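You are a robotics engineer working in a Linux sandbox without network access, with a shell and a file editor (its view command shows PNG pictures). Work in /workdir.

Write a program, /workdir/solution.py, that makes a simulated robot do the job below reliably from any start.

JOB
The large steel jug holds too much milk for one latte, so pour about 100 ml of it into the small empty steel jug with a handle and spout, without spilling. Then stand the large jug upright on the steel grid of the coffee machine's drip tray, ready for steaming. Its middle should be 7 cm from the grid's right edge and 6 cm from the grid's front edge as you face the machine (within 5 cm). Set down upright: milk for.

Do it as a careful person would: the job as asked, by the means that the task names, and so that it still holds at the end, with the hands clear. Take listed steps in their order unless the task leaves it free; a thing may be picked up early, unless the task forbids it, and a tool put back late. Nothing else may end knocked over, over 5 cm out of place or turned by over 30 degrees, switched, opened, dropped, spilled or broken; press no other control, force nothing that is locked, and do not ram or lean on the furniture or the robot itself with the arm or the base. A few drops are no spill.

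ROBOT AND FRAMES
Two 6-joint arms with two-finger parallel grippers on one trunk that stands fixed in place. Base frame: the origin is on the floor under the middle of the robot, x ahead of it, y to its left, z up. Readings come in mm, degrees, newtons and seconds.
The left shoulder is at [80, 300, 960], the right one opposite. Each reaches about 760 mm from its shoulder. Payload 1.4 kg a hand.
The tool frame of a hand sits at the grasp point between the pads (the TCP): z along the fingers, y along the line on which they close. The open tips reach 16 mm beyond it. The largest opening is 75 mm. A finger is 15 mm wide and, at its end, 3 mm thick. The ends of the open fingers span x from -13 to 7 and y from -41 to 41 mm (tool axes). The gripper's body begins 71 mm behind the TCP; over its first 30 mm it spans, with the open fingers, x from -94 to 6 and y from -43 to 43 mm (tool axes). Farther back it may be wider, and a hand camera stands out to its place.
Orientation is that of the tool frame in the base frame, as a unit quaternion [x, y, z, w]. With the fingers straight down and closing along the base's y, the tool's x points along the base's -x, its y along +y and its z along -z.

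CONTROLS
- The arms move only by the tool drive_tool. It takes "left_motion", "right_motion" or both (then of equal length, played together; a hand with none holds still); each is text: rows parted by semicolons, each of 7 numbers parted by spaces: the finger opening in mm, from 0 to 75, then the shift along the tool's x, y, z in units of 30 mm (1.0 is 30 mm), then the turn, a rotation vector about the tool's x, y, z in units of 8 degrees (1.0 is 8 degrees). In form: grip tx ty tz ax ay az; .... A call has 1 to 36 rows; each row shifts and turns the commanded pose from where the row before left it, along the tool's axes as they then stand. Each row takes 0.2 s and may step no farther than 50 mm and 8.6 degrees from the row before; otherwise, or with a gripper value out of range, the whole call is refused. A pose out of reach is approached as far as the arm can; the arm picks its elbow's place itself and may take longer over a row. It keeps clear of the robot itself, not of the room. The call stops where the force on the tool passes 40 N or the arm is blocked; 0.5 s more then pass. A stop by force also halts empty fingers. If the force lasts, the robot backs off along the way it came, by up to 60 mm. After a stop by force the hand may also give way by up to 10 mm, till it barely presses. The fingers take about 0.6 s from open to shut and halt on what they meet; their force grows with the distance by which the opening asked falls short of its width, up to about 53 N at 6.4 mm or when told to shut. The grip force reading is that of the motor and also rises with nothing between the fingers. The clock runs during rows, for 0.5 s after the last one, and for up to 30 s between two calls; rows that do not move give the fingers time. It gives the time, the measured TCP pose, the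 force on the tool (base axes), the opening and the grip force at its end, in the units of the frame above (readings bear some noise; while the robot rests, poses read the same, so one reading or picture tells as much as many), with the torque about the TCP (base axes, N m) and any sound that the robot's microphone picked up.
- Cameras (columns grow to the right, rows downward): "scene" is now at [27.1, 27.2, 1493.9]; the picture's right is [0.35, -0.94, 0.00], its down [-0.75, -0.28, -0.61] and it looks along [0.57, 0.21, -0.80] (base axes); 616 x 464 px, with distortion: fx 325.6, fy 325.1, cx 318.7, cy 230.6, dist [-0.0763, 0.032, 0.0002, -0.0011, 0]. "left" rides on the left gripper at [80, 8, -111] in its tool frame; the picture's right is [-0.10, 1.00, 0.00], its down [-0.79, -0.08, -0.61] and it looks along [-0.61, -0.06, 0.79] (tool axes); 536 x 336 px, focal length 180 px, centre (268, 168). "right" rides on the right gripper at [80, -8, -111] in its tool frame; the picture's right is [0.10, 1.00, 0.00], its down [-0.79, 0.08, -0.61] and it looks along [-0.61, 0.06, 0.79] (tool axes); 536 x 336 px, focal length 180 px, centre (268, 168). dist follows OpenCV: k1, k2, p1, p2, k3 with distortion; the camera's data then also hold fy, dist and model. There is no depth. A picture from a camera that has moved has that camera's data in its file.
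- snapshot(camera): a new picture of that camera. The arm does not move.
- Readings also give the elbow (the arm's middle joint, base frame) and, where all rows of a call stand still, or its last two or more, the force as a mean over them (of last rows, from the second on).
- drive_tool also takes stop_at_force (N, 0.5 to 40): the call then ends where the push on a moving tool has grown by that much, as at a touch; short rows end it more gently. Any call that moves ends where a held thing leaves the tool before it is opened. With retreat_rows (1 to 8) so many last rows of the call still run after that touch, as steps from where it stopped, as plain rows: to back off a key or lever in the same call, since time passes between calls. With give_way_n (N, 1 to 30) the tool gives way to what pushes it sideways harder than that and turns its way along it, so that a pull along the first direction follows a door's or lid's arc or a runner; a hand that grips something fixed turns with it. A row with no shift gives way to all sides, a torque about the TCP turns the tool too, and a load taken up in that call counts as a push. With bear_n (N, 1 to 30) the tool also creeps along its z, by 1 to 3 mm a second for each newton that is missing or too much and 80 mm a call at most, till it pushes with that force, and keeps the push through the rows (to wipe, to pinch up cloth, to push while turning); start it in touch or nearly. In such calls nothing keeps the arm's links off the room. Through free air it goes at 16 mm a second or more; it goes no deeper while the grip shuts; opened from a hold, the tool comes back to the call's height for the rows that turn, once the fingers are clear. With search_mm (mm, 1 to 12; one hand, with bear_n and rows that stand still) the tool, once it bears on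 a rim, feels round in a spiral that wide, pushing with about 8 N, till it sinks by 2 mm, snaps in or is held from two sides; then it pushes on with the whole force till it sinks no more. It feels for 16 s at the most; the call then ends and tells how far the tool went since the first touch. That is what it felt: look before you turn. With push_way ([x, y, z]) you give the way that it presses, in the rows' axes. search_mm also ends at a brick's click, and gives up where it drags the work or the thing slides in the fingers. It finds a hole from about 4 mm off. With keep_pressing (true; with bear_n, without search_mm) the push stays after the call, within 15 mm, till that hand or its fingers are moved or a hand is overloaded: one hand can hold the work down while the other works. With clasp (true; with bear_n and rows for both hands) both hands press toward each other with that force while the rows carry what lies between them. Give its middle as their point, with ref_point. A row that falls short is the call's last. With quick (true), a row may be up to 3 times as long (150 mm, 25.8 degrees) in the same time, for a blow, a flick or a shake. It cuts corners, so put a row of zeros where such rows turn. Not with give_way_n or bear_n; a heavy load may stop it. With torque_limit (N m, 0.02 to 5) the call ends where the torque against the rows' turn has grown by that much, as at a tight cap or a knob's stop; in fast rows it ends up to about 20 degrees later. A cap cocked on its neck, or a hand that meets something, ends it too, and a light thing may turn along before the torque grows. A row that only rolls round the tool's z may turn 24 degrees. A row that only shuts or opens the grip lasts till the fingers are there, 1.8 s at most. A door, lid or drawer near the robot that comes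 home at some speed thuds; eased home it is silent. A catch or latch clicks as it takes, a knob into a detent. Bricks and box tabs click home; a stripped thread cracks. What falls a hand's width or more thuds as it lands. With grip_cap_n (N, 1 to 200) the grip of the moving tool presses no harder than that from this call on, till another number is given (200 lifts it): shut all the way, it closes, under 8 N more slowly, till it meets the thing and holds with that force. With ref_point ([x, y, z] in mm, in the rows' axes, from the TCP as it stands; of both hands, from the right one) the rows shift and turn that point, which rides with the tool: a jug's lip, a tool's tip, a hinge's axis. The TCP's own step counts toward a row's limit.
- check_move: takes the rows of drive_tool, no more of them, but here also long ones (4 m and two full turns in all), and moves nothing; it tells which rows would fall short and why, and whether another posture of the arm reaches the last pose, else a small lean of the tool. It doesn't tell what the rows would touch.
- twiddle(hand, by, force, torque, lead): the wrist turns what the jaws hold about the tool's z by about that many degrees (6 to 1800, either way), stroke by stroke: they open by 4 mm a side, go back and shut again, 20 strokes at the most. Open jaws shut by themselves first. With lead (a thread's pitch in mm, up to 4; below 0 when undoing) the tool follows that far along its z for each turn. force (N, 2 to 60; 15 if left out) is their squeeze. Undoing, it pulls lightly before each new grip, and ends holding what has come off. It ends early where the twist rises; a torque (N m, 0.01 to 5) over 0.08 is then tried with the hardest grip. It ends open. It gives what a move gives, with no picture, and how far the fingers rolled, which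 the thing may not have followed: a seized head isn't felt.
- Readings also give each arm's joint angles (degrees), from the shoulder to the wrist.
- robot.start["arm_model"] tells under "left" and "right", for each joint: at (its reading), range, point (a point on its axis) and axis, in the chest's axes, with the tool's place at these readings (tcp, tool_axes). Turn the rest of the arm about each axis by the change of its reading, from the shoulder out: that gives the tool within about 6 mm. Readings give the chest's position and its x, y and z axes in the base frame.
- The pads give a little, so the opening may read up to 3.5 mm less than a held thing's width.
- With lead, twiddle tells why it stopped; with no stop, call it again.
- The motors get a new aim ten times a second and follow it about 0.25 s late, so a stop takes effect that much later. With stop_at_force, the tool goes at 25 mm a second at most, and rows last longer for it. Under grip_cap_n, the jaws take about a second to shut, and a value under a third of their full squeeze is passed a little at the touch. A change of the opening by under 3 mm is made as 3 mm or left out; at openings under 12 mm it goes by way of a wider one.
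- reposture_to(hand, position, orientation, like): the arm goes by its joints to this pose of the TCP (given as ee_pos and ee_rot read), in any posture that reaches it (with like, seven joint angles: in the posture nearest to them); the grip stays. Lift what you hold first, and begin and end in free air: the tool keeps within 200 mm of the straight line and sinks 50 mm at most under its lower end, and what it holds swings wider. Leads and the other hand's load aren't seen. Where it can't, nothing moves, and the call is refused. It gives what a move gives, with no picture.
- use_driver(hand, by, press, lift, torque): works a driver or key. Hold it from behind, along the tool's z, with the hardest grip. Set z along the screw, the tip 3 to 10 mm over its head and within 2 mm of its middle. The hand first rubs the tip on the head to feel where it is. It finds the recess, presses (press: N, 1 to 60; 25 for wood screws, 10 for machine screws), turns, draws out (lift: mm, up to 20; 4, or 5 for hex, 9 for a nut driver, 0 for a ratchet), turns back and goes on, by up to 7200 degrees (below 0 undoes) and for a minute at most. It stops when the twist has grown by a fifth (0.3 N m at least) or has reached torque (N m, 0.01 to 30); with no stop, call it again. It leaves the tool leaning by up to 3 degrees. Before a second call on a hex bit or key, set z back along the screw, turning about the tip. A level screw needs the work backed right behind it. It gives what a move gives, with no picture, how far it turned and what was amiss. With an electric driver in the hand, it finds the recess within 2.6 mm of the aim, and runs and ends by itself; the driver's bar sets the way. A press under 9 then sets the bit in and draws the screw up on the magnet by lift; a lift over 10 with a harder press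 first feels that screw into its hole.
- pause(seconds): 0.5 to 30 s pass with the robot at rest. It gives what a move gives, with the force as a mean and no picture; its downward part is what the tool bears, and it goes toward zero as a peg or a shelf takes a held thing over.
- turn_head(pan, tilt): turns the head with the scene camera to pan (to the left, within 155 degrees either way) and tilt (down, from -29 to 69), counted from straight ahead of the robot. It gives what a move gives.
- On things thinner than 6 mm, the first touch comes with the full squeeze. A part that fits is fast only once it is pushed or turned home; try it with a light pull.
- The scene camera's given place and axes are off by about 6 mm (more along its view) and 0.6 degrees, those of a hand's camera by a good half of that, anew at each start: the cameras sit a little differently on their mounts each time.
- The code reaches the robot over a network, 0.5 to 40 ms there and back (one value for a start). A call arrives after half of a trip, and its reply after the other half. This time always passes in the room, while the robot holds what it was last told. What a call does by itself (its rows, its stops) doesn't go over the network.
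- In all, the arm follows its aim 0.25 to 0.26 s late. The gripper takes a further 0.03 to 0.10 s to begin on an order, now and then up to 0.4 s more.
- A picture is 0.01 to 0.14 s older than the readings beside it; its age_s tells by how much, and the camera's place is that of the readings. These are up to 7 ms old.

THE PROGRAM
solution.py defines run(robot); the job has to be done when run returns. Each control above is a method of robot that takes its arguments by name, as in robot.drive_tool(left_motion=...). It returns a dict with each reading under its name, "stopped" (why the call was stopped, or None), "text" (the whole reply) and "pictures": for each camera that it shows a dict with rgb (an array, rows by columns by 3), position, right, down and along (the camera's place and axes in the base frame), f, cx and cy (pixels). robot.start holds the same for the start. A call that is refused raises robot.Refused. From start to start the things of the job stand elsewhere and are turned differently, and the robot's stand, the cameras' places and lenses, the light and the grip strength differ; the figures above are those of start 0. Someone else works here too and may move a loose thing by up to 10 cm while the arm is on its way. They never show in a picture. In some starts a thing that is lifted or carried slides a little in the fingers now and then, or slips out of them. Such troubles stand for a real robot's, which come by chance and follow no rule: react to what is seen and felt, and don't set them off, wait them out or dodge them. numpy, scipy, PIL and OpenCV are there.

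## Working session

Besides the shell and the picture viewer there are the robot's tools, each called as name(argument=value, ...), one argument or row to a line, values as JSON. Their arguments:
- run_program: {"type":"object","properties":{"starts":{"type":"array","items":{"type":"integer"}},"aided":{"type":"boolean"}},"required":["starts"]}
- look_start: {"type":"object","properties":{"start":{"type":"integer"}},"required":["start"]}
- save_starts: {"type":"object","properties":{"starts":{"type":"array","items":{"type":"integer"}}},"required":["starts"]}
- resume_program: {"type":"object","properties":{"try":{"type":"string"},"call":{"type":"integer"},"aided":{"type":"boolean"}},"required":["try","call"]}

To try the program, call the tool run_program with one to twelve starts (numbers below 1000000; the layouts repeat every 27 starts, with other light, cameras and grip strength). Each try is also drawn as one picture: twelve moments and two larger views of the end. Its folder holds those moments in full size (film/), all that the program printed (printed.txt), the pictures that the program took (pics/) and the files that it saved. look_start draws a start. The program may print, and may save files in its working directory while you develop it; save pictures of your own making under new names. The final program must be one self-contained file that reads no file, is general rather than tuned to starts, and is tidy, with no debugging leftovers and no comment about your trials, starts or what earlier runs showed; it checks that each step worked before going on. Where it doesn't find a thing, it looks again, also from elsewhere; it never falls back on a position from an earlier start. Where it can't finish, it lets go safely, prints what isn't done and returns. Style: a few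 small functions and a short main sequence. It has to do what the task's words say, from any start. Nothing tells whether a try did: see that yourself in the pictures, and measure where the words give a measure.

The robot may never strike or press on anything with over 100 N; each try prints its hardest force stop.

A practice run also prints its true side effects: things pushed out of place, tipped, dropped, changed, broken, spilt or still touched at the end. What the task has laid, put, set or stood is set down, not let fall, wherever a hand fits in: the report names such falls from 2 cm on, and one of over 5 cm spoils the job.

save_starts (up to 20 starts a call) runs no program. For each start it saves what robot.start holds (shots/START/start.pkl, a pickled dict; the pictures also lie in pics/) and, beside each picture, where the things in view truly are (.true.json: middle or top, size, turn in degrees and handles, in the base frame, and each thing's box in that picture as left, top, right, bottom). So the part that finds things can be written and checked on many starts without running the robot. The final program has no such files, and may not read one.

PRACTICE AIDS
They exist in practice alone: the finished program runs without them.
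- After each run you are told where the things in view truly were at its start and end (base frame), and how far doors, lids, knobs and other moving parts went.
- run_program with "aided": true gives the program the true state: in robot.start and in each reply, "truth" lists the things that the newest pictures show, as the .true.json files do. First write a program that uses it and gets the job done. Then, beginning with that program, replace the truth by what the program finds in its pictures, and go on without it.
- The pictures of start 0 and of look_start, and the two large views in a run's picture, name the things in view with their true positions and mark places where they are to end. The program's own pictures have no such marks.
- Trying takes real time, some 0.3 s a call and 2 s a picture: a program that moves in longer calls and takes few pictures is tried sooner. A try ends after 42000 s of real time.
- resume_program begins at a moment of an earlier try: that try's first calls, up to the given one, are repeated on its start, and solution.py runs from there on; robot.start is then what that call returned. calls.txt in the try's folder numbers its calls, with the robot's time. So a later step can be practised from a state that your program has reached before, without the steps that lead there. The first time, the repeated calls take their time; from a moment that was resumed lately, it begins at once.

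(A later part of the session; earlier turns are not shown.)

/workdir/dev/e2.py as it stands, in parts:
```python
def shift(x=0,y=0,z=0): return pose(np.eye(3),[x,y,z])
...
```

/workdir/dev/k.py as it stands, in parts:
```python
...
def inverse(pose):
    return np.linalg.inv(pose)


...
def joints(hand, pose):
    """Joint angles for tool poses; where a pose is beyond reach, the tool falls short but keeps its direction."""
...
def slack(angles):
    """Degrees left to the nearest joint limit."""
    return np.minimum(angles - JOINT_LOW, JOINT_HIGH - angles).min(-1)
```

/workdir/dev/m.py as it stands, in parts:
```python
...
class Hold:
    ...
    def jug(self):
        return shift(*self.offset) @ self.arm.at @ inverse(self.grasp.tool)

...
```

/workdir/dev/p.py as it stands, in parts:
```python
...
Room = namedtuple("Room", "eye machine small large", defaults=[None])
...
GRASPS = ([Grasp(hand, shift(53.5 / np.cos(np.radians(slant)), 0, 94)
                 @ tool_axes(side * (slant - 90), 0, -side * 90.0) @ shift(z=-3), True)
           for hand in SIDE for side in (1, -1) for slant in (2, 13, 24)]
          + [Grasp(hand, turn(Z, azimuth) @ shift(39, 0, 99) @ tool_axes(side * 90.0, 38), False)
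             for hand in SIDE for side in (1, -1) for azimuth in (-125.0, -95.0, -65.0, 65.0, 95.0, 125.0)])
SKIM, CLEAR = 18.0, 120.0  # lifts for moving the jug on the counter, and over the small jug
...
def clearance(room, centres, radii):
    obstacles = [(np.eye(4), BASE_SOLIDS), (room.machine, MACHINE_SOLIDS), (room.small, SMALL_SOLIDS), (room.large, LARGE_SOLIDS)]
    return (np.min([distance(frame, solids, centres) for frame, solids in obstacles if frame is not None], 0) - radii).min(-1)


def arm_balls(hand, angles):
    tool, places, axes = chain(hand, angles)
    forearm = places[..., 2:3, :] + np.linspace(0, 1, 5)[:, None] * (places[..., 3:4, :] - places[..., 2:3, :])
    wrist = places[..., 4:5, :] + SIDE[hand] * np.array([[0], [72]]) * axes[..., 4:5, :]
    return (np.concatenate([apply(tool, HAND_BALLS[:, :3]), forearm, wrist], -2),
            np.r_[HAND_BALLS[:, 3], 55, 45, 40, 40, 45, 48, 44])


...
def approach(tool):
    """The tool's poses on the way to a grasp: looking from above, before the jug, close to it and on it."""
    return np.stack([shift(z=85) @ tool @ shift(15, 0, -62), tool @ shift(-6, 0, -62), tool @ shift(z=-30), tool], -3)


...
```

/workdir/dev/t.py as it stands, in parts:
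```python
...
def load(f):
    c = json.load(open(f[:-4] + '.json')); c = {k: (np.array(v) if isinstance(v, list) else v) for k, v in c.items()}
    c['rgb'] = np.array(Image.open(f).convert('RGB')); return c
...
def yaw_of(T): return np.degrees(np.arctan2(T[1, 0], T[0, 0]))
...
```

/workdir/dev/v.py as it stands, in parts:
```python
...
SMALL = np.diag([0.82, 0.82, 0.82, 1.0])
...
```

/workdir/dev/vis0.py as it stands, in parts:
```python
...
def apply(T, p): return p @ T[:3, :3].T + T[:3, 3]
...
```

```bash
cd /workdir/dev; cat an6.py; python3 - <<'E'
from t import *
from p import *
np.set_printoptions(suppress=True,precision=1,linewidth=200)
L=pickle.load(open('../runs/015_start5/log.pkl','rb'))
e=[e for e in L if e['call']=='<find_jugs'][0]
room=Room(np.array([27,10,1494.]),e['machine'],e['out'][0][0]@inverse(SMALL)); jug=e['out'][1][0]
print(room.machine[:3,3],room.small[:3,3],yaw_of(room.small),jug[:3,3],yaw_of(jug))
for i,g in enumerate(GRASPS):
    T=np.r_[approach(jug@g.tool),[shift(z=SKIM)@jug@g.tool]]; a=joints(g.hand,T)
    if slack(a).min()>-8: print(i,g.hand,g.by_handle,'slack',slack(a),'gap',clearance(room,*arm_balls(g.hand,a)),a[3])
E
```

```text
from t import *
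from p import *
import sys
def name(g): i=[k for k,h in enumerate(GRASPS) if h is g][0]; return f"{g.hand[0]}{'+-'[i//3%2]}{i%3}" if i<12 else f"{g.hand[0]}rim{i}"
def room_of(s):
    tr=truth(s); gy=thing(tr,'brewing spot')['top'][1]
    return Room(np.array([35,8,1494.]),shift(731,gy-75,961),true_jug(tr,'small milk jug',9)), true_jug(tr)
def solve(room,J):
    P=[plan_pour(room,g) for g in GRASPS[:12]]; M=[plan_gauge(room,g) for g in GRASPS[:12]]; Q=[plan_place(room,g) for g in GRASPS[:12]]
    goal=[p[0]+m[0]+min(q[0],6) for p,m,q in zip(P,M,Q)]+[np.inf]*24; out=''
    for k in range(4):
        r,g,st=plan_grasp(room,J,goal)
        if r==np.inf: return out+' FAIL'
        i=[k for k,h in enumerate(GRASPS) if h is g][0]
        out+=f' {name(g)}({pick_risk(room,g,J):.1f})'
        if r==np.inf: return out+' FAIL'
        if st is None: return out+f' pour {P[i][0]:.1f}@{P[i][1]} gauge {M[i][0]:.1f}@{yaw_of(M[i][1]):.0f} place {Q[i][0]:.1f}@{yaw_of(Q[i][1]):.0f},{Q[i][1][1,3]-room.machine[1,3]:.0f} best {min(q[0] for q in Q):.1f}'
        J=st; out+=f'->{st[:2,3].round()},{yaw_of(st):.0f}'
    return out
if __name__=='__main__':
  if len(sys.argv)>1:
    rng=np.random.default_rng(int(sys.argv[1])); n=0
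    for k in range(150):
        s=k%27; room,J=room_of(s); a=rng.uniform(0,7); d=shift(*(rng.uniform(50,100)*np.array([np.cos(a),np.sin(a)])))
        if k%2: J=d@J@turn(Z,rng.uniform(-20,20))
        else: room=room._replace(small=d@room.small)
        if min(J[0,3],room.small[0,3])<380 or max(J[0,3],room.small[0,3])>640 or np.linalg.norm(J[:2,3]-room.small[:2,3])<130: continue
        o=solve(room,J); n+=1
        if 'FAIL' in o or 'best inf' in o or o.count('->')>2 or 'pour 9' in o or 'gauge 8' in o: print(s,J[:2,3].round(),round(yaw_of(J)),room.small[:2,3].round(),o)
    print(n); sys.exit()
  for s in range(27):
    room,J=room_of(s); t0=time.time(); print(s,solve(room,J),round(time.time()-t0,1))
[757.4  62.9 961. ] [406.2 279.5 900. ] 92.2221386504665 [627.2 112.5 900. ] 79.91180915042088
0 left True slack [28.  20.5 24.2 28.  28. ] gap [ 41.2 -44.  -33.6 -41.  -23. ] [  9.2  35.1 114.8 -59.9  91.1  90. ]
1 left True slack [28.  20.2 24.  27.6 28. ] gap [ 53.5 -19.7  -7.1 -26.9 -16.8] [ 13.6  34.6 115.8 -60.4 106.5  90. ]
2 left True slack [28.  21.5 25.  28.  28. ] gap [69.4 21.8 14.3 -4.2  1.2] [ 17.6  35.4 114.3 -59.7 121.5  90. ]
6 right True slack [1.6 1.6 1.6 1.6 1.6] gap [ 42.4 -19.1  -7.5  11.3  13.9] [ 52.1  80.4  26.6 -17.  150.2 -90. ]
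7 right True slack [1.6 1.6 1.6 1.6 1.6] gap [ 53.7 -15.7   2.2  20.7  23.6] [ 51.1  80.2  26.6 -16.8 138.2 -90. ]
8 right True slack [28.  28.  14.3  1.6  1.6] gap [71.2 21.8 23.9 35.6 38.5] [ 49.6  80.   26.6 -16.6 125.6 -90. ]
12 left False slack [-1.8  1.6  1.6  1.6  1.6] gap [113.4  87.6  71.   57.5  70. ] [ 29.   59.7  26.6  74.2 139.2  64.9]
17 left False slack [ 1.6 19.7 23.5 22.6 15.1] gap [97.1 65.  62.3 72.7 76.6] [ 12.7  45.1  47.6  49.3  51.3 -38.7]
20 left False slack [1.6 1.6 1.6 1.6 1.6] gap [82.  85.4 75.6 64.9 75.2] [  7.6  59.2  26.6  68.1  43.3 -56.1]
24 right False slack [1.6 1.6 1.6 1.6 1.6] gap [123.6 110.7  92.1  70.5  83.9] [30.9 60.9 26.6 41.3 79.  -8.8]
25 right False slack [1.6 1.6 1.6 1.6 1.6] gap [133.9  89.3  68.9  51.8  64.3] [ 27.6  62.   26.6  50.4  54.6 -33.7]
26 right False slack [-0.6  1.6  1.6  1.6  1.6] gap [89.  50.9 36.2 24.5 35.7] [ 27.   63.4  26.6  74.9  39.6 -70.8]
33 right False slack [1.6 1.6 1.6 1.6 1.6] gap [108.1 120.2  97.6  75.6  89.2] [ 36.3  60.2  26.6  42.7  75.5 -11.7]
34 right False slack [1.6 1.6 1.6 1.6 1.6] gap [133.9 100.9  80.6  63.5  76.4] [ 31.   60.2  26.6  56.1  50.5 -40.2]
```

```bash
cd /workdir/dev; cat > pl.py <<'E'
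from t import *
from p import *
import sys
np.set_printoptions(suppress=True,precision=0,linewidth=200)
for run in sys.argv[1:]:
    L=pickle.load(open(f'../runs/{run}/log.pkl','rb')); tr=None; M=None; first=None
    for e in L:
        if 'r' in e:
            t=[t for t in e['r'].get('truth',[]) if t['name']=='milk jug']
            if t: tr=t[0]
            if 'left_ee_pos' in e['r']: last=e['r']
            if e['call']=='drive_tool' and float(list(e['kw'].values())[0].split()[0])==0: h=list(e['kw'])[0][:-7]; held=e['r']
        if e['call']=='<find_jugs':
            M=e['machine']
            if first is None and tr: first=apply(e['out'][1][0],[[10.5,0,55]])[0]-tr['centre']
        if e['call']=='<find' and tr: fe=apply(e['jug'],[[10.5,0,55]])[0]-tr['centre']; H=e
        if e['call']=='<stand_on_grid':
            tg=apply(e['target'],[[10.5,0,55]])[0]
            print(run,'survey err',first,'machine',M[:2,3],'show err',fe,'target',tg,'true',tr['centre'],tr['yaw'],'d',tr['centre']-tg,'elbow',held[h+'_joint angles'][3],h)
E
python3 pl.py 014_start1 014_start6 014_start12 014_start14 015_start0 015_start2 015_start4 015_start11 015_start13
```

```text
014_start1 survey err [20. -2.  0.] machine [ 753. -253.] show err [ 21. -11.  -2.] target [ 800. -172. 1016.] true [773.0, -166.0, 1016.0] -99.0 d [-27.   6.   0.] elbow 64.7 right
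014_start6 survey err [9. 3. 0.] machine [729.  53.] show err [13. 12. -3.] target [ 777.  145. 1016.] true [763.0, 129.0, 1016.0] 115.0 d [-14. -16.   0.] elbow 72.5 left
014_start12 survey err [ 2. -6.  0.] machine [725.  39.] show err [ 4. -5. -1.] target [ 775.  135. 1016.] true [769.0, 139.0, 1016.0] 131.0 d [-6.  4.  0.] elbow 66.3 left
014_start14 survey err [5. 8. 0.] machine [732.  49.] show err [17.  3. -0.] target [ 781.  135. 1016.] true [764.0, 135.0, 1016.0] 123.0 d [-17.   0.   0.] elbow 56.0 left
015_start0 survey err [15.  9.  0.] machine [744.  60.] show err [14. 13. -1.] target [ 792.  147. 1016.] true [775.0, 133.0, 1016.0] 112.0 d [-17. -14.   0.] elbow 54.8 left
015_start2 survey err [3. 7. 0.] machine [732.  50.] show err [ 9.  7. -3.] target [ 778.  130. 1016.] true [765.0, 123.0, 1016.0] -133.0 d [-13.  -7.   0.] elbow 71.4 left
015_start4 survey err [16. -0.  0.] machine [750.  49.] show err [25.  3. -4.] target [ 800.  142. 1016.] true [773.0, 142.0, 1016.0] 112.0 d [-27.   0.   0.] elbow 64.4 left
015_start11 survey err [7. 6. 0.] machine [736.   1.] show err [18.  6. -0.] target [ 784.   81. 1016.] true [755.0, 66.0, 1016.0] -135.0 d [-29. -15.   0.] elbow 71.6 left
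015_start13 survey err [1. 1. 0.] machine [ 727. -248.] show err [7. 3. 0.] target [ 774. -168. 1016.] true [760.0, -173.0, 1016.0] -138.0 d [-14.  -5.   0.] elbow 73.6 right
```

```bash
cd /workdir/dev; wc -l k.py v.py p.py m.py j.py spy.py; cat mk.sh; cat k.py
```

```text
  140 k.py
  238 v.py
  184 p.py
  160 m.py
  293 j.py
   60 spy.py
 1075 total
#!/bin/bash
cd /workdir/dev; cat "$@" | grep -v -E "^from (k|m|v|p|j|dbg) import" > ../solution.py
from collections import namedtuple
from itertools import combinations, product

import cv2
import numpy as np
from scipy.ndimage import gaussian_filter, map_coordinates
from scipy.spatial.transform import Rotation

# Lengths are in mm, angles in degrees, poses are 4 x 4 matrices in the base frame.
X, Y, Z = np.eye(3)
SIDE = {"left": 1, "right": -1}
JOINT_LOW = np.array([-148, -88, 25, -88, 2, -118.0])
JOINT_HIGH = np.array([173, 118, 175, 88, 175, 118.0])
JOINT_SPRING = np.array([80, 80, 80, 10, 10, 10.0])  # N m per radian
JOINT_LAG = np.array([0.3, 0.5, 0.45, 0.4, 0.35, 0.3])  # how far friction holds a joint back
JOINT_DOUBT = np.array([0.4, 0.5, 0.5, 3.0, 1.5, 3.5])  # how far a joint's reading may be off
UPPER_ARM, FOREARM, FOREARM_BEND = 264.0, np.hypot(245, 60), np.degrees(np.arctan2(60, 245))
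LONGEST_SPAN = 513.0  # from the shoulder to the wrist
COUNTER = 900.0

PORTION, SHORTFALL = 100.0, 10.0  # ml
GOAL = np.array([60.0, 70.0])  # from the grid's front edge and from its right edge
EMPTY_WEIGHT, USUAL_FILL = 1.7, 270.0  # N, ml
POUR_LEAD = 5.2  # a running stream needs this much more tilt than brings the milk to the lip
POUR_ROWS = 14  # rows of rest at the steepest tilt
OPEN = 42.0
HEAD_POSES = [(5, 45), (-15, 48), (22, 48), (5, 38)]
STANDING_MATCH, HELD_MATCH, CLOSE_MATCH, MILK_CONTRAST = 0.29, 0.25, 0.25, 0.02
ATTEMPTS = 8


# ---------------------------------------------------------------- geometry

def shift(x=0.0, y=0.0, z=0.0):
    offset = np.stack(np.broadcast_arrays(x, y, z), -1)
    pose = np.tile(np.eye(4), offset.shape[:-1] + (1, 1))
    pose[..., :3, 3] = offset
    return pose


def spin(vector):
    """The pose that turns by a rotation vector, or a stack of them."""
    vector = np.radians(np.asarray(vector, float))
    pose = np.tile(np.eye(4), vector.shape[:-1] + (1, 1))
    pose[..., :3, :3] = Rotation.from_rotvec(vector.reshape(-1, 3)).as_matrix().reshape(vector.shape + (3,))
    return pose


def turn(axis, angle):
    return spin(np.multiply.outer(angle, axis))


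def apply(pose, points):
    return np.asarray(points) @ pose[..., :3, :3].swapaxes(-1, -2) + pose[..., None, :3, 3]


def inverse(pose):
    return np.linalg.inv(pose)


def unshifted(pose):
    return shift(*-pose[:3, 3]) @ pose


def azimuth_of(vector):
    return np.degrees(np.arctan2(vector[1], vector[0]))


def tool_axes(azimuth, pitch=0.0, roll=0.0):
    """Fingers pointing toward the azimuth, pitched down from level; roll 0 has the camera beneath."""
    return turn(Z, azimuth) @ turn(Y, 90.0 + pitch) @ turn(Z, roll)


def step(start, end):
    """Shift and rotation vector from one pose to another, in the axes of the first."""
    change = inverse(start) @ end
    return change[:3, 3], np.degrees(Rotation.from_matrix(change[:3, :3]).as_rotvec())


def line(start, end, mm=20.0, degrees=5.0):
    """Poses along the straight way, without the first."""
    offset, angle = step(start, end)
    count = int(max(np.linalg.norm(offset) / mm, np.linalg.norm(angle) / degrees)) + 1
    share = np.arange(1, count + 1)[:, None] / count
    return start @ shift(*(share * offset).T) @ spin(share * angle)


# ---------------------------------------------------------------- arm model

def joints(hand, pose):
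    """Joint angles for tool poses; where a pose is beyond reach, the tool falls short but keeps its direction."""
    side = SIDE[hand]
    wrist = pose[..., :3, 3] - 166.4 * pose[..., :3, 2] - 44.0 * pose[..., :3, 0] - [60, 300 * side, 960]
    azimuth = np.degrees(np.arctan2(wrist[..., 1], wrist[..., 0]))
    axes = turn(Z, -azimuth) @ pose
    yaw = np.degrees(np.arcsin(np.clip(axes[..., 1, 2], -1, 1)))
    pitch = np.arctan2(-axes[..., 2, 2], axes[..., 0, 2])
    sin, cos = np.sin(pitch), np.cos(pitch)
    roll = np.degrees(np.arctan2(sin * axes[..., 0, 1] + cos * axes[..., 2, 1],
                                 -sin * axes[..., 0, 0] - cos * axes[..., 2, 0]))
    out, up = np.hypot(wrist[..., 0], wrist[..., 1]) - 20 - 74 * cos, wrist[..., 2] + 74 * sin
    span = np.minimum(np.hypot(out, up), LONGEST_SPAN)
    inner = np.clip((span ** 2 + UPPER_ARM ** 2 - FOREARM ** 2) / (2 * span * UPPER_ARM), -1, 1)
    outer = np.clip((span ** 2 - UPPER_ARM ** 2 - FOREARM ** 2) / (2 * UPPER_ARM * FOREARM), -1, 1)
    shoulder = np.degrees(np.arctan2(out, up) - np.arccos(inner))
    elbow = np.degrees(np.arccos(outer)) + FOREARM_BEND
    return np.stack([-side * azimuth, shoulder, elbow, np.degrees(pitch) + 90 - shoulder - elbow,
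                     90 + side * yaw, -side * roll], -1)


def chain(hand, angles):
    """Tool pose, and each joint's place and axis, for joint angles."""
    side = SIDE[hand]
    links = [((60, 300 * side, 960), -side * Z, 0), ((20, 0, 0), Y, 0), ((0, 0, UPPER_ARM), Y, 90),
             ((245, 0, 60), Y, 0), ((74, 0, 0), side * Z, 90), ((0, 0, 0), -side * X, 0)]
    pose, places, axes = np.eye(4), [], []
    for index, (offset, axis, zero) in enumerate(links):
        pose = pose @ shift(*offset) @ turn(axis, angles[..., index] - zero)
        places.append(pose[..., :3, 3])
        axes.append(pose[..., :3, :3] @ axis)
    return pose @ turn(Y, 90.0) @ shift(44, 0, 166.4), np.stack(places, -2), np.stack(axes, -2)


def joint_path(hand, poses):
    """Tool poses through some others by the shortest way of the joints, without the first."""
    angles = joints(hand, np.array(poses))
    legs = [np.linspace(a, b, int(np.abs(b - a).max() / 3.5) + 2)[1:] for a, b in zip(angles, angles[1:])]
    return chain(hand, np.vstack(legs))[0]


def sag(hand, angles, weight, centre):
    """How far the soft joints give under a weight (N) whose centre is given in the tool frame."""
    tool, places, axes = chain(hand, angles)
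    torque = (np.cross(apply(tool, [centre]) - places, -Z) * axes).sum(-1) / 1000
    return np.degrees(np.asarray(weight)[..., None] * torque / JOINT_SPRING)


def slack(angles):
    """Degrees left to the nearest joint limit."""
    return np.minimum(angles - JOINT_LOW, JOINT_HIGH - angles).min(-1)
```

```bash
cd /workdir/dev; cat v.py
```

```text
from k import *


# ---------------------------------------------------------------- shapes

# A jug's frame has its origin under its axis and x toward the handle; the small jug is the large one scaled.
SMALL = np.diag([0.82, 0.82, 0.82, 1.0])
LIP = np.array([-55.7, 0.0, 109.0])
# The machine's frame has its origin on the grid's front right corner, x to the back and y to the left.
GRID_HEIGHT = COUNTER + 61
MACHINE_EDGES = [
    [(-35, 0, -4), (-35, 268, -4)], [(-37, -22, -59), (-37, 290, -59)], [(113, 0, 0), (113, 160, 0)],
    [(113, 0, 0), (-33, 0, 0), (-37, 0, -55)], [(95, 268, 0), (-33, 268, 0), (-37, 268, -55)],
    [(-37, 84, -57), (-37, 84, -41), (-37, 184, -41), (-37, 184, -57)],
    [(4, 0, 186), (4, 268, 186)], [(4, 0, 294), (4, 268, 294)],
    [(4, 202, 214), (4, 260, 214), (4, 260, 252), (4, 202, 252), (4, 202, 214)]]


def ring(radius, azimuth, height):
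    azimuth = np.radians(azimuth)
    return np.stack(np.broadcast_arrays(radius * np.cos(azimuth), radius * np.sin(azimuth), height), -1)


def wall_radius(height):
    return np.interp(height, [6, 50, 95], [44.0, 41.3, 39.3])


def rim(around):
    spout = np.exp(-((180 - np.abs(around)) / 17.4) ** 3)
    return ring(41.2 + 14.5 * spout, around, 105.2 + 4.1 * spout)


def body_curves(eye):
    """The sides and the foot of a jug as they show from a point in its frame."""
    facing, height = np.degrees(np.arctan2(eye[1], eye[0])), np.linspace(6, 95, 14)
    radius = wall_radius(height)
    half = np.degrees(np.arccos(np.clip((radius - 0.053 * (eye[2] - height)) / np.hypot(*eye[:2]), -1, 1)))
    return [ring(radius, facing + half, height), ring(radius, facing - half, height),
            ring(43.3, facing + np.linspace(-0.9, 0.9, 20) * half[0], 1.5)]


def handle_curves():
    bend = np.linspace(0, np.pi / 2, 4)
    profile = np.r_[np.linspace([42, 0, 97], [64.5, 0, 96.4], 6),
                    np.c_[67.6 + 8.5 * np.sin(bend), 0 * bend, 87.9 + 8.5 * np.cos(bend)],
                    np.linspace([76.1, 0, 84], [72.4, 0, 27], 10)]
    return [profile + 8.9 * Y, profile - 8.9 * Y, np.linspace([72.4, -6, 27], [72.4, 6, 27], 4)]


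def sticker_curves():
    around, height = np.linspace(-126, -54, 13), np.linspace(15, 23, 3)
    return ([ring(wall_radius(edge) + 0.3, around, edge) for edge in (14, 24)]
            + [ring(wall_radius(height) + 0.3, end, height) for end in around[[0, -1]]])


def strokes(curves):
    """The points of some curves and their tangents."""
    return np.vstack(curves), np.vstack([np.gradient(curve, axis=0) for curve in curves])


def bare_jug_outline(eye, more=()):
    """The visible edges of a jug without its handle, which the fingers cover when it is held."""
    points, tangents = strokes([rim(np.r_[-180:-140:3.0, -140:140:7.0, 140:181:3.0]), *body_curves(eye),
                                *sticker_curves(), *more])
    toward = (eye - points) / np.linalg.norm(eye - points, axis=1)[:, None]
    x, y, z = (points[:, None] + toward[:, None] * np.arange(6, 130, 4)[:, None]).T
    behind = ((np.hypot(x, y) < 42.5 - 0.06 * z) & (z > 0) & (z < 103)).any(0)
    under_spout = (points[:, 0] < -30) & (points[:, 2] > 45) & (points[:, 2] < 100)
    return points[~behind & ~under_spout], tangents[~behind & ~under_spout]


def jug_outline(eye):
    return bare_jug_outline(eye, handle_curves())


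def unblocked(eye, targets, centres, radii):
    """Whether each target shows from the eye past some balls."""
    ray = (targets - eye)[..., None, :]
    along = (((centres - eye) * ray).sum(-1) / np.square(ray).sum(-1)).clip(0, 1)
    return (np.linalg.norm(eye + along[..., None] * ray - centres, axis=-1) > radii).all(-1)


def partly_hidden(shape, pose, centres, radii):
    """A shape at about this pose, without what some balls hide of it."""
    def outline(eye):
        points, tangents = shape(eye)
        shown = unblocked(eye, points, apply(inverse(pose), centres), radii / np.linalg.norm(pose[:3, 0]))
        return (points[shown], tangents[shown]) if shown.sum() > 20 else (points, tangents)
    return outline


def machine_outline(eye):
    return strokes([np.linspace(a, b, int(np.linalg.norm(np.subtract(a, b)) / 10) + 3)[1:-1]
                    for edge in MACHINE_EDGES for a, b in zip(edge, edge[1:])])


# ---------------------------------------------------------------- seeing

class View:
    """A picture with its camera, and how strongly edges of twelve directions run through each pixel."""

    def __init__(self, picture):
        self.picture, self.eye = picture, np.array(picture["position"], float)
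        grey = np.log(picture["rgb"].astype(np.float32).mean(2) + 12)
        gx, gy, gxx, gxy, gyy = (gaussian_filter(grey, 1.0, order=order)
                                 for order in [(0, 1), (1, 0), (0, 2), (1, 1), (2, 0)])
        angle = np.arange(12, dtype=np.float32)[:, None, None] * np.float32(np.pi / 12)
        c, s = np.cos(angle), np.sin(angle)
        strength = np.hypot(c * gx + s * gy, c * c * gxx + 2 * c * s * gxy + s * s * gyy)
        strength /= strength + 0.04
        self.edges = {0: strength - 0.7 * np.roll(strength, 6, 0)}
        for blur in (1, 2, 4):
            self.edges[blur] = np.array([cv2.GaussianBlur(layer, (0, 0), blur) for layer in self.edges[0]])

    def pixels(self, points):
        camera = self.picture
        seen = (points - self.eye) @ np.array([camera["right"], camera["down"], camera["along"]]).T
        depth = np.maximum(seen[..., 2], 1.0)
        x, y = seen[..., 0] / depth, seen[..., 1] / depth
        k1, k2, p1, p2, k3 = camera.get("dist", np.zeros(5))
        r2 = np.minimum(x * x + y * y, 2.0)
        gain = 1 + r2 * (k1 + r2 * (k2 + r2 * k3))
        x, y = x * gain + 2 * p1 * x * y + p2 * (r2 + 2 * x * x), y * gain + p1 * (r2 + 2 * y * y) + 2 * p2 * x * y
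        return camera["cx"] - 0.5 + camera["f"] * x, camera["cy"] - 0.5 + camera.get("fy", camera["f"]) * y

    def brightness(self, points, colours=slice(3)):
        layer = np.log(self.picture["rgb"][..., colours].mean(2) + 12)
        return map_coordinates(layer, self.pixels(points)[::-1], order=1, mode="nearest")

    def match(self, poses, outline, blur):
        """How well an outline lies on the picture's edges at each pose."""
        points, tangents = outline
        u, v = self.pixels(apply(poses, points))
        u2, v2 = self.pixels(apply(poses, points + 0.1 * tangents))
        layer = np.round(np.arctan2(u2 - u, v - v2) * 12 / np.pi) % 12
        return map_coordinates(self.edges[blur], [layer, v, u], order=1, cval=0.1).mean(-1)

    def eye_in(self, pose):
        return apply(inverse(pose), [self.eye])[0]

    def fit(self, shape, guess, spread, blurs=(4, 4, 2, 2, 2, 2, 1, 1, 1, 1, 0, 0, 0, 0, 0)):
        """The best pose of a shape and its match; spread is how far the guess may be off, in shifts and turns."""
        random = np.random.default_rng(0)

        def moved(change):
            change = change * spread
            return shift(*change[..., :3].T) @ guess @ shift(z=70) @ spin(change[..., 3:]) @ shift(z=-70)

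        mean, covariance = np.zeros(6), np.eye(6)
        for index, blur in enumerate(blurs):
            outline = shape(self.eye_in(moved(mean)))
            changes = random.multivariate_normal(mean, covariance, 1500 if index < 2 else 400)
            scores = self.match(moved(changes), outline, blur) - 0.002 * np.square(changes).sum(1)
            best = changes[np.argsort(-scores)[:30]]
            mean, covariance = best.mean(0), 1.4 * np.cov(best.T) + 1e-4 * np.eye(6)
        return moved(mean), self.match(moved(mean), outline, 0)


def grid(*axes):
    return [values.ravel() for values in np.meshgrid(*axes)]


def jug_candidates(view, scale, xs, ys):
    """Places on the counter where a jug of this scale fits the picture, each with its match."""
    x, y = grid(xs, ys)
    facing = np.degrees(np.arctan2(view.eye[1] - y, view.eye[0] - x))
    round_part = strokes([ring(41.2, np.arange(0, 360, 9), 105.2), *body_curves(np.array([500, 0, 600]))])
    scores = view.match(shift(x, y, COUNTER) @ turn(Z, facing) @ scale, round_part, 1)
    found = []
    for _ in range(4):
        peak = scores.argmax()
        scores[np.hypot(x - x[peak], y - y[peak]) < 40] = -1
        near = shift(*grid(x[peak] + np.arange(-12, 13, 4), y[peak] + np.arange(-6, 7, 3), COUNTER))
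        trials = []
        for yaw in np.arange(0, 360, 8.0):
            poses = near @ turn(Z, yaw) @ scale
            matches = view.match(poses, jug_outline(view.eye_in(poses[0])), 0)
            trials.append((matches.max(), poses[matches.argmax()]))
        guess = max(trials, key=lambda trial: trial[0])[1]
        found.append(view.fit(jug_outline, guess, [5, 5, 0, 0, 0, 6], (1, 1, 0, 0, 0)))
    return found


def find_jugs(view, machine, scales):
    """The pose and match of each jug; no two may be the same thing, and a jug's steel mirrors the counter."""
    xs, ys = np.arange(350, machine[0, 3] - 45, 5), np.arange(-500, 500, 5)
    counter = np.median(view.brightness(np.stack(grid(xs[::5], ys[::5], COUNTER), -1)))

    def rated(pose, match):
        wall = np.mean(view.brightness(apply(pose, np.vstack(body_curves(view.eye_in(pose))[:2]) * [0.8, 0.8, 0.7])))
        return pose, match - 0.2 * max(counter - wall - 0.35, 0)

    choices = product(*([rated(*found) for found in jug_candidates(view, scale, xs, ys)] for scale in scales))
    apart = [choice for choice in choices
             if all(np.linalg.norm(a[0][:2, 3] - b[0][:2, 3]) > 70 for a, b in combinations(choice, 2))]
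    return max(apart, key=lambda choice: sum(match for _, match in choice))


def find_machine(view):
    poses = shift(*grid(np.arange(640, 820, 8), np.arange(-500, 400, 6), GRID_HEIGHT))
    guess = poses[view.match(poses, machine_outline(None), 2).argmax()]
    return view.fit(machine_outline, guess, [10, 10, 0, 0, 0, 1.5], (2, 2, 1, 1, 1, 0, 0))


# ---------------------------------------------------------------- the milk

def inside_of_jug():
    """The middles of the 2 mm cubes that fill the large jug."""
    x, y, z = grid(np.arange(-57, 45, 2.0), np.arange(-45, 46, 2.0), np.arange(3, 110, 2.0))
    spout = np.hypot(*rim(np.degrees(np.arctan2(y, x)))[:, :2].T) - 40
    inside = np.hypot(x, y) < wall_radius(z) - 1.8 + spout * np.clip((z - 60) / 49, 0, 1) ** 2
    return np.c_[x, y, z][inside]


CUBES, CUBE_ML = inside_of_jug(), 0.008
BLUE = slice(2, 3)  # milk in shadow differs from the steel most in this colour


def tilt_for(volume):
    """The tilt at which so much milk just reaches the lip."""
    tilts = np.arange(85, 15, -1.0)
    below = [((CUBES - LIP) @ [np.sin(angle), 0, np.cos(angle)] < 0).sum() for angle in np.radians(tilts)]
    return np.interp(volume, CUBE_ML * np.array(below), tilts)


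def milk_volume(view, jug):
    """The milk in a nearly upright jug, from the line where it meets the far wall, and that line's contrast."""
    eye, levels = view.eye_in(jug), np.arange(10, 88, 0.25)[:, None]
    around = np.degrees(np.arctan2(-eye[1], -eye[0])) + np.linspace(-50, 50, 41)
    edge = ring(wall_radius(levels) - 1, around, levels)
    edge[..., 2] -= edge[..., :2] @ jug[2, :2]
    at_rim = edge + (eye - edge) * (105 - edge[..., 2:]) / (eye[2] - edge[..., 2:])
    visible = np.hypot(at_rim[..., 0], at_rim[..., 1]) < 36
    below, above = (view.brightness(apply(jug, edge + offset * Z), BLUE) for offset in (-1.5, 1.5))
    rise = below - above
    contrast = gaussian_filter((rise.clip(-0.3, 0.3) * visible).sum(1) / np.maximum(visible.sum(1), 20), 2)
    level = levels[contrast.argmax(), 0]
    return CUBE_ML * ((level - CUBES[:, 2]) / 2 + 0.5).clip(0, 1).sum(), contrast.max()
```

```bash
cd /workdir/dev; cat p.py
```

```text
from v import *


# ---------------------------------------------------------------- planning

Grasp = namedtuple("Grasp", "hand tool by_handle")  # tool: its pose in the jug's frame
Room = namedtuple("Room", "eye machine small large", defaults=[None])

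# Obstacles are upright prisms with rounded corners: x, y and z ranges, and the radius.
MACHINE_SOLIDS = [(-32, 300, -25, 293, -61, -12, 0), (120, 300, -25, 293, 0, 450, 0), (-5, 300, -25, 293, 182, 450, 0),
                  (66, 66, 75, 75, 158, 190, 40), (26, 26, 7, 7, 70, 190, 8), (76, 76, 204, 204, 0, 190, 34),
                  (-30, 300, 293, 900, -61, 60, 0), (-30, 300, -600, -60, -61, 40, 0)]
SMALL_SOLIDS = [(0, 0, 0, 0, 0, 88, 36), (30, 60, -4, 4, 20, 81, 5), (-40, -30, 0, 0, 65, 90, 7)]
LARGE_SOLIDS = [(0, 0, 0, 0, 0, 108, 44), (-50, 72, 0, 0, 25, 108, 9)]
BASE_SOLIDS = [(320, 2000, -2000, 2000, 0, COUNTER - 15, 0), (-100, 30, -130, 130, 0, 1600, 50)]
# The hand and the held jug are sets of balls: x, y, z and the radius.
HAND_BALLS = np.array([(x, side * y, z, r) for side in (1, -1) for x, y, z, r in
                       [(0, 20, 4, 12), (-12, 26, -24, 22), (-36, 28, -60, 36), (-44, 20, -95, 42)]]
                      + [(-44, 0, -135, 38), (95, 0, -122, 20), (55, 0, -132, 14), (15, 0, -140, 14)])
JUG_BALLS = np.array([(*point, 8) for height in (10, 40, 70, 98)
                      for point in ring(wall_radius(height) - 6, np.arange(0, 360, 45), height)]
                     + [(-49, 0, 103, 7), (-41, 0, 86, 7), (70, 0, 32, 9), (72, 0, 62, 9)])
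# A level hand pinches the flat top of the handle from the side, so that rolling the wrist pours.
# Where the handle can't be reached, a pinch on the rim serves to stand the jug elsewhere first.
GRASPS = ([Grasp(hand, shift(53.5 / np.cos(np.radians(slant)), 0, 94)
                 @ tool_axes(side * (slant - 90), 0, -side * 90.0) @ shift(z=-3), True)
           for hand in SIDE for side in (1, -1) for slant in (2, 13, 24)]
          + [Grasp(hand, turn(Z, azimuth) @ shift(39, 0, 99) @ tool_axes(side * 90.0, 38), False)
             for hand in SIDE for side in (1, -1) for azimuth in (-125.0, -95.0, -65.0, 65.0, 95.0, 125.0)])
SKIM, CLEAR = 18.0, 120.0  # lifts for moving the jug on the counter, and over the small jug
AZIMUTHS = np.arange(0, 360, 12.0)


def distance(frame, solids, points):
    """From each point to the nearest of some prisms."""
    back = inverse(frame)
    local = points @ back[:3, :3].T + back[:3, 3]
    x, y, z = local[..., 0], local[..., 1], local[..., 2]
    return np.min([np.hypot(np.maximum(np.hypot(x - x.clip(x0, x1), y - y.clip(y0, y1)) - radius, 0),
                            z - z.clip(z0, z1)) for x0, x1, y0, y1, z0, z1, radius in solids], 0)


def clearance(room, centres, radii):
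    obstacles = [(np.eye(4), BASE_SOLIDS), (room.machine, MACHINE_SOLIDS), (room.small, SMALL_SOLIDS), (room.large, LARGE_SOLIDS)]
    return (np.min([distance(frame, solids, centres) for frame, solids in obstacles if frame is not None], 0) - radii).min(-1)


def arm_balls(hand, angles):
    tool, places, axes = chain(hand, angles)
    forearm = places[..., 2:3, :] + np.linspace(0, 1, 5)[:, None] * (places[..., 3:4, :] - places[..., 2:3, :])
    wrist = places[..., 4:5, :] + SIDE[hand] * np.array([[0], [72]]) * axes[..., 4:5, :]
    return (np.concatenate([apply(tool, HAND_BALLS[:, :3]), forearm, wrist], -2),
            np.r_[HAND_BALLS[:, 3], 55, 45, 40, 40, 45, 48, 44])


def risk(room, hand, tools, jugs=None):
    """Grows as tool poses near a joint's limit or an obstacle; infinite where they can't be taken."""
    angles = joints(hand, tools)
    usable = slack(angles) > 7
    gap = clearance(room, *arm_balls(hand, angles[usable]))
    if jugs is not None:
        gap = np.minimum(gap, clearance(room, apply(jugs[usable], JUG_BALLS[:, :3]), JUG_BALLS[:, 3]))
    risks = np.full(usable.shape, np.inf)
    risks[usable] = np.where(gap > 6, (12 / slack(angles[usable])) ** 2 + (12 / np.maximum(gap, 6)) ** 2, np.inf)
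    return risks


def carry_risk(room, grasp, jugs):
    return risk(room, grasp.hand, jugs @ grasp.tool, jugs)


def approach(tool):
    """The tool's poses on the way to a grasp: looking from above, before the jug, close to it and on it."""
    return np.stack([shift(z=85) @ tool @ shift(15, 0, -62), tool @ shift(-6, 0, -62), tool @ shift(z=-30), tool], -3)


def pick_risk(room, grasp, jugs):
    reaching = risk(room, grasp.hand, approach(jugs @ grasp.tool)).max(-1)
    return np.maximum(reaching, carry_risk(room, grasp, shift(z=SKIM) @ jugs)) + 4 * (not grasp.by_handle)


def skim_risk(room, grasp, jug, stations):
    """The risk of moving the jug low over the counter to each station."""
    start, ends = (joints(grasp.hand, shift(z=SKIM) @ pose @ grasp.tool) for pose in (jug, stations))
    tools = chain(grasp.hand, np.linspace(start, ends, 9))[0]
    return carry_risk(room, grasp, tools @ inverse(grasp.tool)).max(0)


def pour_poses(small, azimuth, tilt, margin=14.0):
    """The jug tilted with its lip over the small one's mouth, as low as keeps the two apart."""
    tilted = shift(*small[:3, 3]) @ turn(Z, azimuth) @ shift(3, 0, 108) @ turn(Y, -np.asarray(tilt)) @ shift(*-LIP)
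    raised = shift(z=np.arange(0, 130, 2.0)) @ tilted[..., None, :, :]
    gaps = (distance(small, SMALL_SOLIDS, apply(raised, JUG_BALLS[:, :3])) - JUG_BALLS[:, 3]).min(-1)
    return shift(z=2.0 * (gaps < margin).sum(-1)) @ tilted


def in_sight(room, grasp, jugs, targets):
    """Whether the head camera sees the targets past the arm that holds the jug."""
    centres, radii = arm_balls(grasp.hand, joints(grasp.hand, jugs @ grasp.tool))
    return unblocked(room.eye, targets, centres, radii + 12)


def best(risks, options):
    return risks.min(), options[risks.argmin()]


def plan_pour(room, grasp):
    """The risk and the handle's azimuth of the best way to pour."""
    jugs = pour_poses(room.small, AZIMUTHS[:, None], [0, 30, 45, 60, 72.0])
    seen = (in_sight(room, grasp, jugs[:, 2], apply(jugs[:, 2], [105 * Z])[:, 0])
            & in_sight(room, grasp, jugs[:, 0], room.small[:3, 3] + 88 * Z))
    toward = room.eye[:2] - room.small[:2, 3]
    facing_away = jugs[:, 0, :2, 0] @ toward / np.linalg.norm(toward)
    height = apply(jugs[:, 2], [LIP])[:, 0, 2] - COUNTER - 108
    return best(carry_risk(room, grasp, jugs).max(-1) + np.where(seen, 0, np.inf) + 0.5 * (facing_away + 0.4) ** 2 + height / 60, AZIMUTHS)


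def plan_gauge(room, grasp):
    """The risk and the jug's pose of the best way to show its inside to the head camera."""
    ahead, sideways, azimuth = grid([225, 250], SIDE[grasp.hand] * np.array([0, 50]), AZIMUTHS)
    jugs = shift(room.eye[0] + ahead, room.eye[1] + sideways, room.eye[2] - 105 - 1.35 * np.hypot(ahead, sideways)) @ turn(Z, azimuth)
    seen = in_sight(room, grasp, jugs, jugs[:, :3, 3] + 105 * Z) & in_sight(room, grasp, jugs, jugs[:, :3, 3] + 10 * Z)
    return best(carry_risk(room, grasp, jugs) + np.where(seen, 0, np.inf) + np.hypot(ahead, sideways) / 200 - 1, jugs)


def way_in(jug):
    """The jug's poses from before the machine to just over its place on the grid."""
    return shift(np.array([-150, -120, -90, -60, -30, 0]), 0, np.array([50, 50, 40, 26, 22, 20])) @ jug[..., None, :, :]


def plan_place(room, grasp):
    """The risk and the jug's pose of the best way to stand it on the grid."""
    left, azimuth = grid([76, 82, 88], AZIMUTHS)
    jugs = room.machine @ shift(54, left) @ turn(Z, azimuth)
    way_out = risk(room, grasp.hand, jugs @ grasp.tool @ shift(z=-60))
    return best(np.maximum(carry_risk(room, grasp, way_in(jugs)).max(-1), way_out) + (left - 76) / 60, jugs)


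def plan_showing(room, grasp, target):
    """The jug's pose before the machine in which the arm hides little of it from the head camera."""
    turned = np.arange(-48, 49, 12.0)
    jugs = shift(z=25) @ way_in(target)[0] @ turn(Z, turned)
    marks = apply(jugs, ring(41, *grid(np.arange(0, 360, 45), [40, 105])))
    hidden = 1 - in_sight(room, grasp, jugs[:, None], marks).mean(1)
    return best(carry_risk(room, grasp, jugs) + 6 * hidden + np.abs(turned) / 30, jugs)[1]


def plan_stations(room, near, goal_risks):
    """Poses to stand the jug at, and for each the risk of going on from there to the goal."""
    x, y, azimuth = grid([420, 480], near[1, 3] + np.arange(-240, 241, 60), AZIMUTHS)
    stations = shift(x, y, COUNTER) @ turn(Z, azimuth)
    risks = np.array([pick_risk(room, grasp, stations) for grasp in GRASPS])
    totals = np.array(goal_risks)
    for _ in range(3):
        onward = (risks + totals[:, None]).min(0) + 2 + np.abs(y - near[1, 3]) / 400
        totals = np.minimum(goal_risks, (risks + onward).min(1))
    return stations, onward


def plan_grasp(room, jug, goal_risks):
    """The grasp to take next, and where to stand the jug with it if that grasp doesn't serve the goal."""
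    stations, onward = plan_stations(room, jug, goal_risks)
    options = []
    for grasp, goal_risk in zip(GRASPS, goal_risks):
        taking = pick_risk(room, grasp, jug)
        if taking < np.inf:
            moving, station = best(skim_risk(room, grasp, jug, stations) + pick_risk(room, grasp, stations) + onward, stations)
            options += [(taking + goal_risk, grasp, None), (taking + moving, grasp, station)]
    return min(options, key=lambda option: option[0], default=(np.inf, None, None))


def route(room, hand, start, end, held):
    """Tool poses from start to end: directly, or with the arm drawn in on the way if that is clearer."""
    middle = joints(hand, np.array([start, end])).mean(0)
    drawn_in = chain(hand, np.r_[middle[0], 0, 125, middle[1:4].sum() - 125, middle[4:]])[0]

    def crowding(tools):
        gap = clearance(room, *arm_balls(hand, joints(hand, tools)))
        if held is not None:
            gap = np.minimum(gap, clearance(room, apply(tools @ inverse(held), JUG_BALLS[:, :3]), JUG_BALLS[:, 3]))
        return np.square(np.maximum(25 - gap, 0)).sum()

    direct, around = joint_path(hand, [start, end]), joint_path(hand, [start, drawn_in, end])
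    return around if room and crowding(around) + 100 < crowding(direct) else direct
```

```bash
cd /workdir/dev; cat m.py
```

```text
from p import *


# ---------------------------------------------------------------- moving

class Setback(Exception):
    """A step did not work; the robot has to draw back and look again."""


class Arm:
    """Drives one arm to wanted poses, aiming off by what its joints give, hold back and misread."""

    def __init__(self, robot, hand):
        self.robot, self.hand, self.reply = robot, hand, robot.start
        self.opening, self.weight, self.centre = OPEN, 0.0, np.zeros(3)
        self.bias, self.doubt = np.zeros(6), np.diag(JOINT_DOUBT ** 2)
        self.way_out = []  # the poses that lead back into free air
        self.take_stock()

    @property
    def read(self):
        pose = shift(*self.reply[self.hand + "_ee_pos"])
        pose[:3, :3] = Rotation.from_quat(self.reply[self.hand + "_ee_rot"]).as_matrix()
        return pose

    @property
    def fix(self):
        """Takes poses that go by the readings to the true ones."""
        angles = joints(self.hand, self.read)
        return chain(self.hand, angles + self.bias)[0] @ inverse(chain(self.hand, angles)[0])

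    @property
    def at(self):
        return self.fix @ self.read

    @property
    def holding(self):
        return self.opening == 0 and 1.0 < self.reply[self.hand + "_opening"] < 8

    @property
    def miss(self):
        """How far the tool is from the wanted pose, counting 2 mm for a degree."""
        offset, angle = step(self.at, self.want)
        return max(np.linalg.norm(offset), 2 * np.linalg.norm(angle))

    def calibrate(self, seen):
        """Learns the joints' bias from how the standing jug seems to lean and hover (a Kalman step)."""
        angles, jug = joints(self.hand, self.at), self.fix @ seen
        _, places, axes = chain(self.hand, angles)
        middle = apply(jug, [70 * Z])[0]
        effect = np.c_[axes[:, :2], np.radians(np.cross(axes, middle - places))[:, 2]].T
        error = np.r_[np.degrees(np.cross(jug[:3, 2], Z))[:2], COUNTER + 70 - middle[2]]
        gain = self.doubt @ effect.T @ inverse(effect @ self.doubt @ effect.T + np.diag([1.4, 1.4, 5.0]) ** 2)
        self.bias, self.doubt = self.bias + gain @ error, self.doubt - gain @ effect @ self.doubt
        self.angles = self.angles + gain @ error
        self.want = chain(self.hand, joints(self.hand, self.want) + gain @ error)[0]

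    def stay(self):
        """Makes the place where the arm has come to rest the wanted one."""
        self.want, self.trim, self.lag = self.at, np.zeros(6), np.zeros(6)
        self.angles = joints(self.hand, self.want)

    def aim_for(self, angles, weight):
        angles = angles - self.bias - sag(self.hand, angles, weight, self.centre)
        return chain(self.hand, np.clip(angles, JOINT_LOW + 1, JOINT_HIGH - 1))[0]

    def take_stock(self):
        """Infers the motors' aim from the readings."""
        self.stay()
        self.aim = self.aim_for(self.angles, self.weight)

    def follow(self, poses, weight=None, rest=2):
        """Goes through the poses, a row each, while the borne weight changes to the one given."""
        path = joints(self.hand, np.array(poses))
        if self.weight and slack(path).min() < -6:
            raise Setback(f"the {self.hand} arm can't carry the jug that way")
        weights = np.linspace(self.weight, self.weight if weight is None else weight, len(poses) + 1)[1:]
        aims = [self.aim]
        for angles, borne in zip(path + self.trim, weights):
            self.lag, self.angles = np.clip(self.lag + 2 * (angles - self.angles), -JOINT_LAG, JOINT_LAG), angles
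            aims += list(line(aims[-1], self.aim_for(angles + self.lag, borne), 45, 8.2))
        aims += [aims[-1]] * rest
        self.want, self.weight = poses[-1], weights[-1]
        for first in range(1, len(aims), 36):
            self.send(aims[first:first + 36])

    def send(self, aims):
        rows = []
        for aim in aims:
            offset, angle = step(self.aim, aim)
            rows.append(" ".join(f"{value:.5f}" for value in [self.opening, *offset / 30, *angle / 8]))
            self.aim = aim
        self.reply = self.robot.drive_tool(**{self.hand + "_motion": ";".join(rows)})
        if self.reply["stopped"] or self.weight and not self.holding:
            self.weight *= self.holding
            self.take_stock()
            raise Setback(f"the {self.hand} arm stopped: {self.reply['stopped'] or 'the jug left its fingers'}")

    def go(self, pose, mm=15.0, degrees=4.0, **options):
        self.follow(line(self.want, pose, mm, degrees), **options)

    def settle(self, mm=2.5):
        """Trims the aim until the readings agree with the wanted pose; for free air only."""
        for gain in (0.8, 0.6, 0.5):
            if self.miss < mm:
                return
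            error = joints(self.hand, self.want) - joints(self.hand, self.at)
            self.trim = self.trim + np.clip(gain * error, -1.2, 1.2)
            self.follow([self.want], rest=1)
        if self.miss > 10:
            self.stay()
            raise Setback(f"something holds the {self.hand} arm back")

    def grip(self, opening):
        self.opening = opening
        self.follow([self.want], rest=4)

    def release(self):
        """Takes the spring out of the joints, so that the hand stays where it is, and opens."""
        self.stay()
        self.follow([self.want], weight=0.0)
        self.grip(OPEN)
        back = self.want @ shift(z=-62)
        self.way_out = [back, shift(z=80) @ back]

    def leave(self, weight):
        while self.way_out:
            self.go(self.way_out.pop(0), mm=10, weight=weight * self.holding, rest=0)


class Hold:
    """The jug in a hand: turns wanted poses of the jug into poses of the tool, as pictures correct them."""

    def __init__(self, arm, grasp, jug):
        self.arm, self.grasp = arm, grasp
        self.offset = (jug @ grasp.tool)[:3, 3] - arm.at[:3, 3] - 3 * Z
        arm.centre = apply(inverse(grasp.tool), [(3, 0, 40)])[0]

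    @property
    def jug(self):
        return shift(*self.offset) @ self.arm.at @ inverse(self.grasp.tool)

    def tools(self, jugs):
        return shift(*-self.offset) @ jugs @ self.grasp.tool

    def balls(self):
        centres, radii = arm_balls(self.arm.hand, joints(self.arm.hand, self.arm.at))
        return centres + self.offset, radii

    def find(self, view, spread=14):
        """Sees where the jug is and how far it has turned in the fingers; the readings tell its height and tilt better."""
        shape = partly_hidden(bare_jug_outline, self.jug, *self.balls())
        jug, match = view.fit(shape, self.jug, [spread, spread, spread / 5, 0, 0, 5])
        if match < HELD_MATCH:
            raise Setback("the jug isn't seen in the hand")
        tool = self.grasp.tool
        turned = shift(*tool[:3, 3]) @ unshifted(inverse(jug) @ self.arm.at)
        self.grasp = self.grasp._replace(tool=turned)
        self.offset[:2] = (jug @ turned)[:2, 3] - self.arm.at[:2, 3]
        return jug
```

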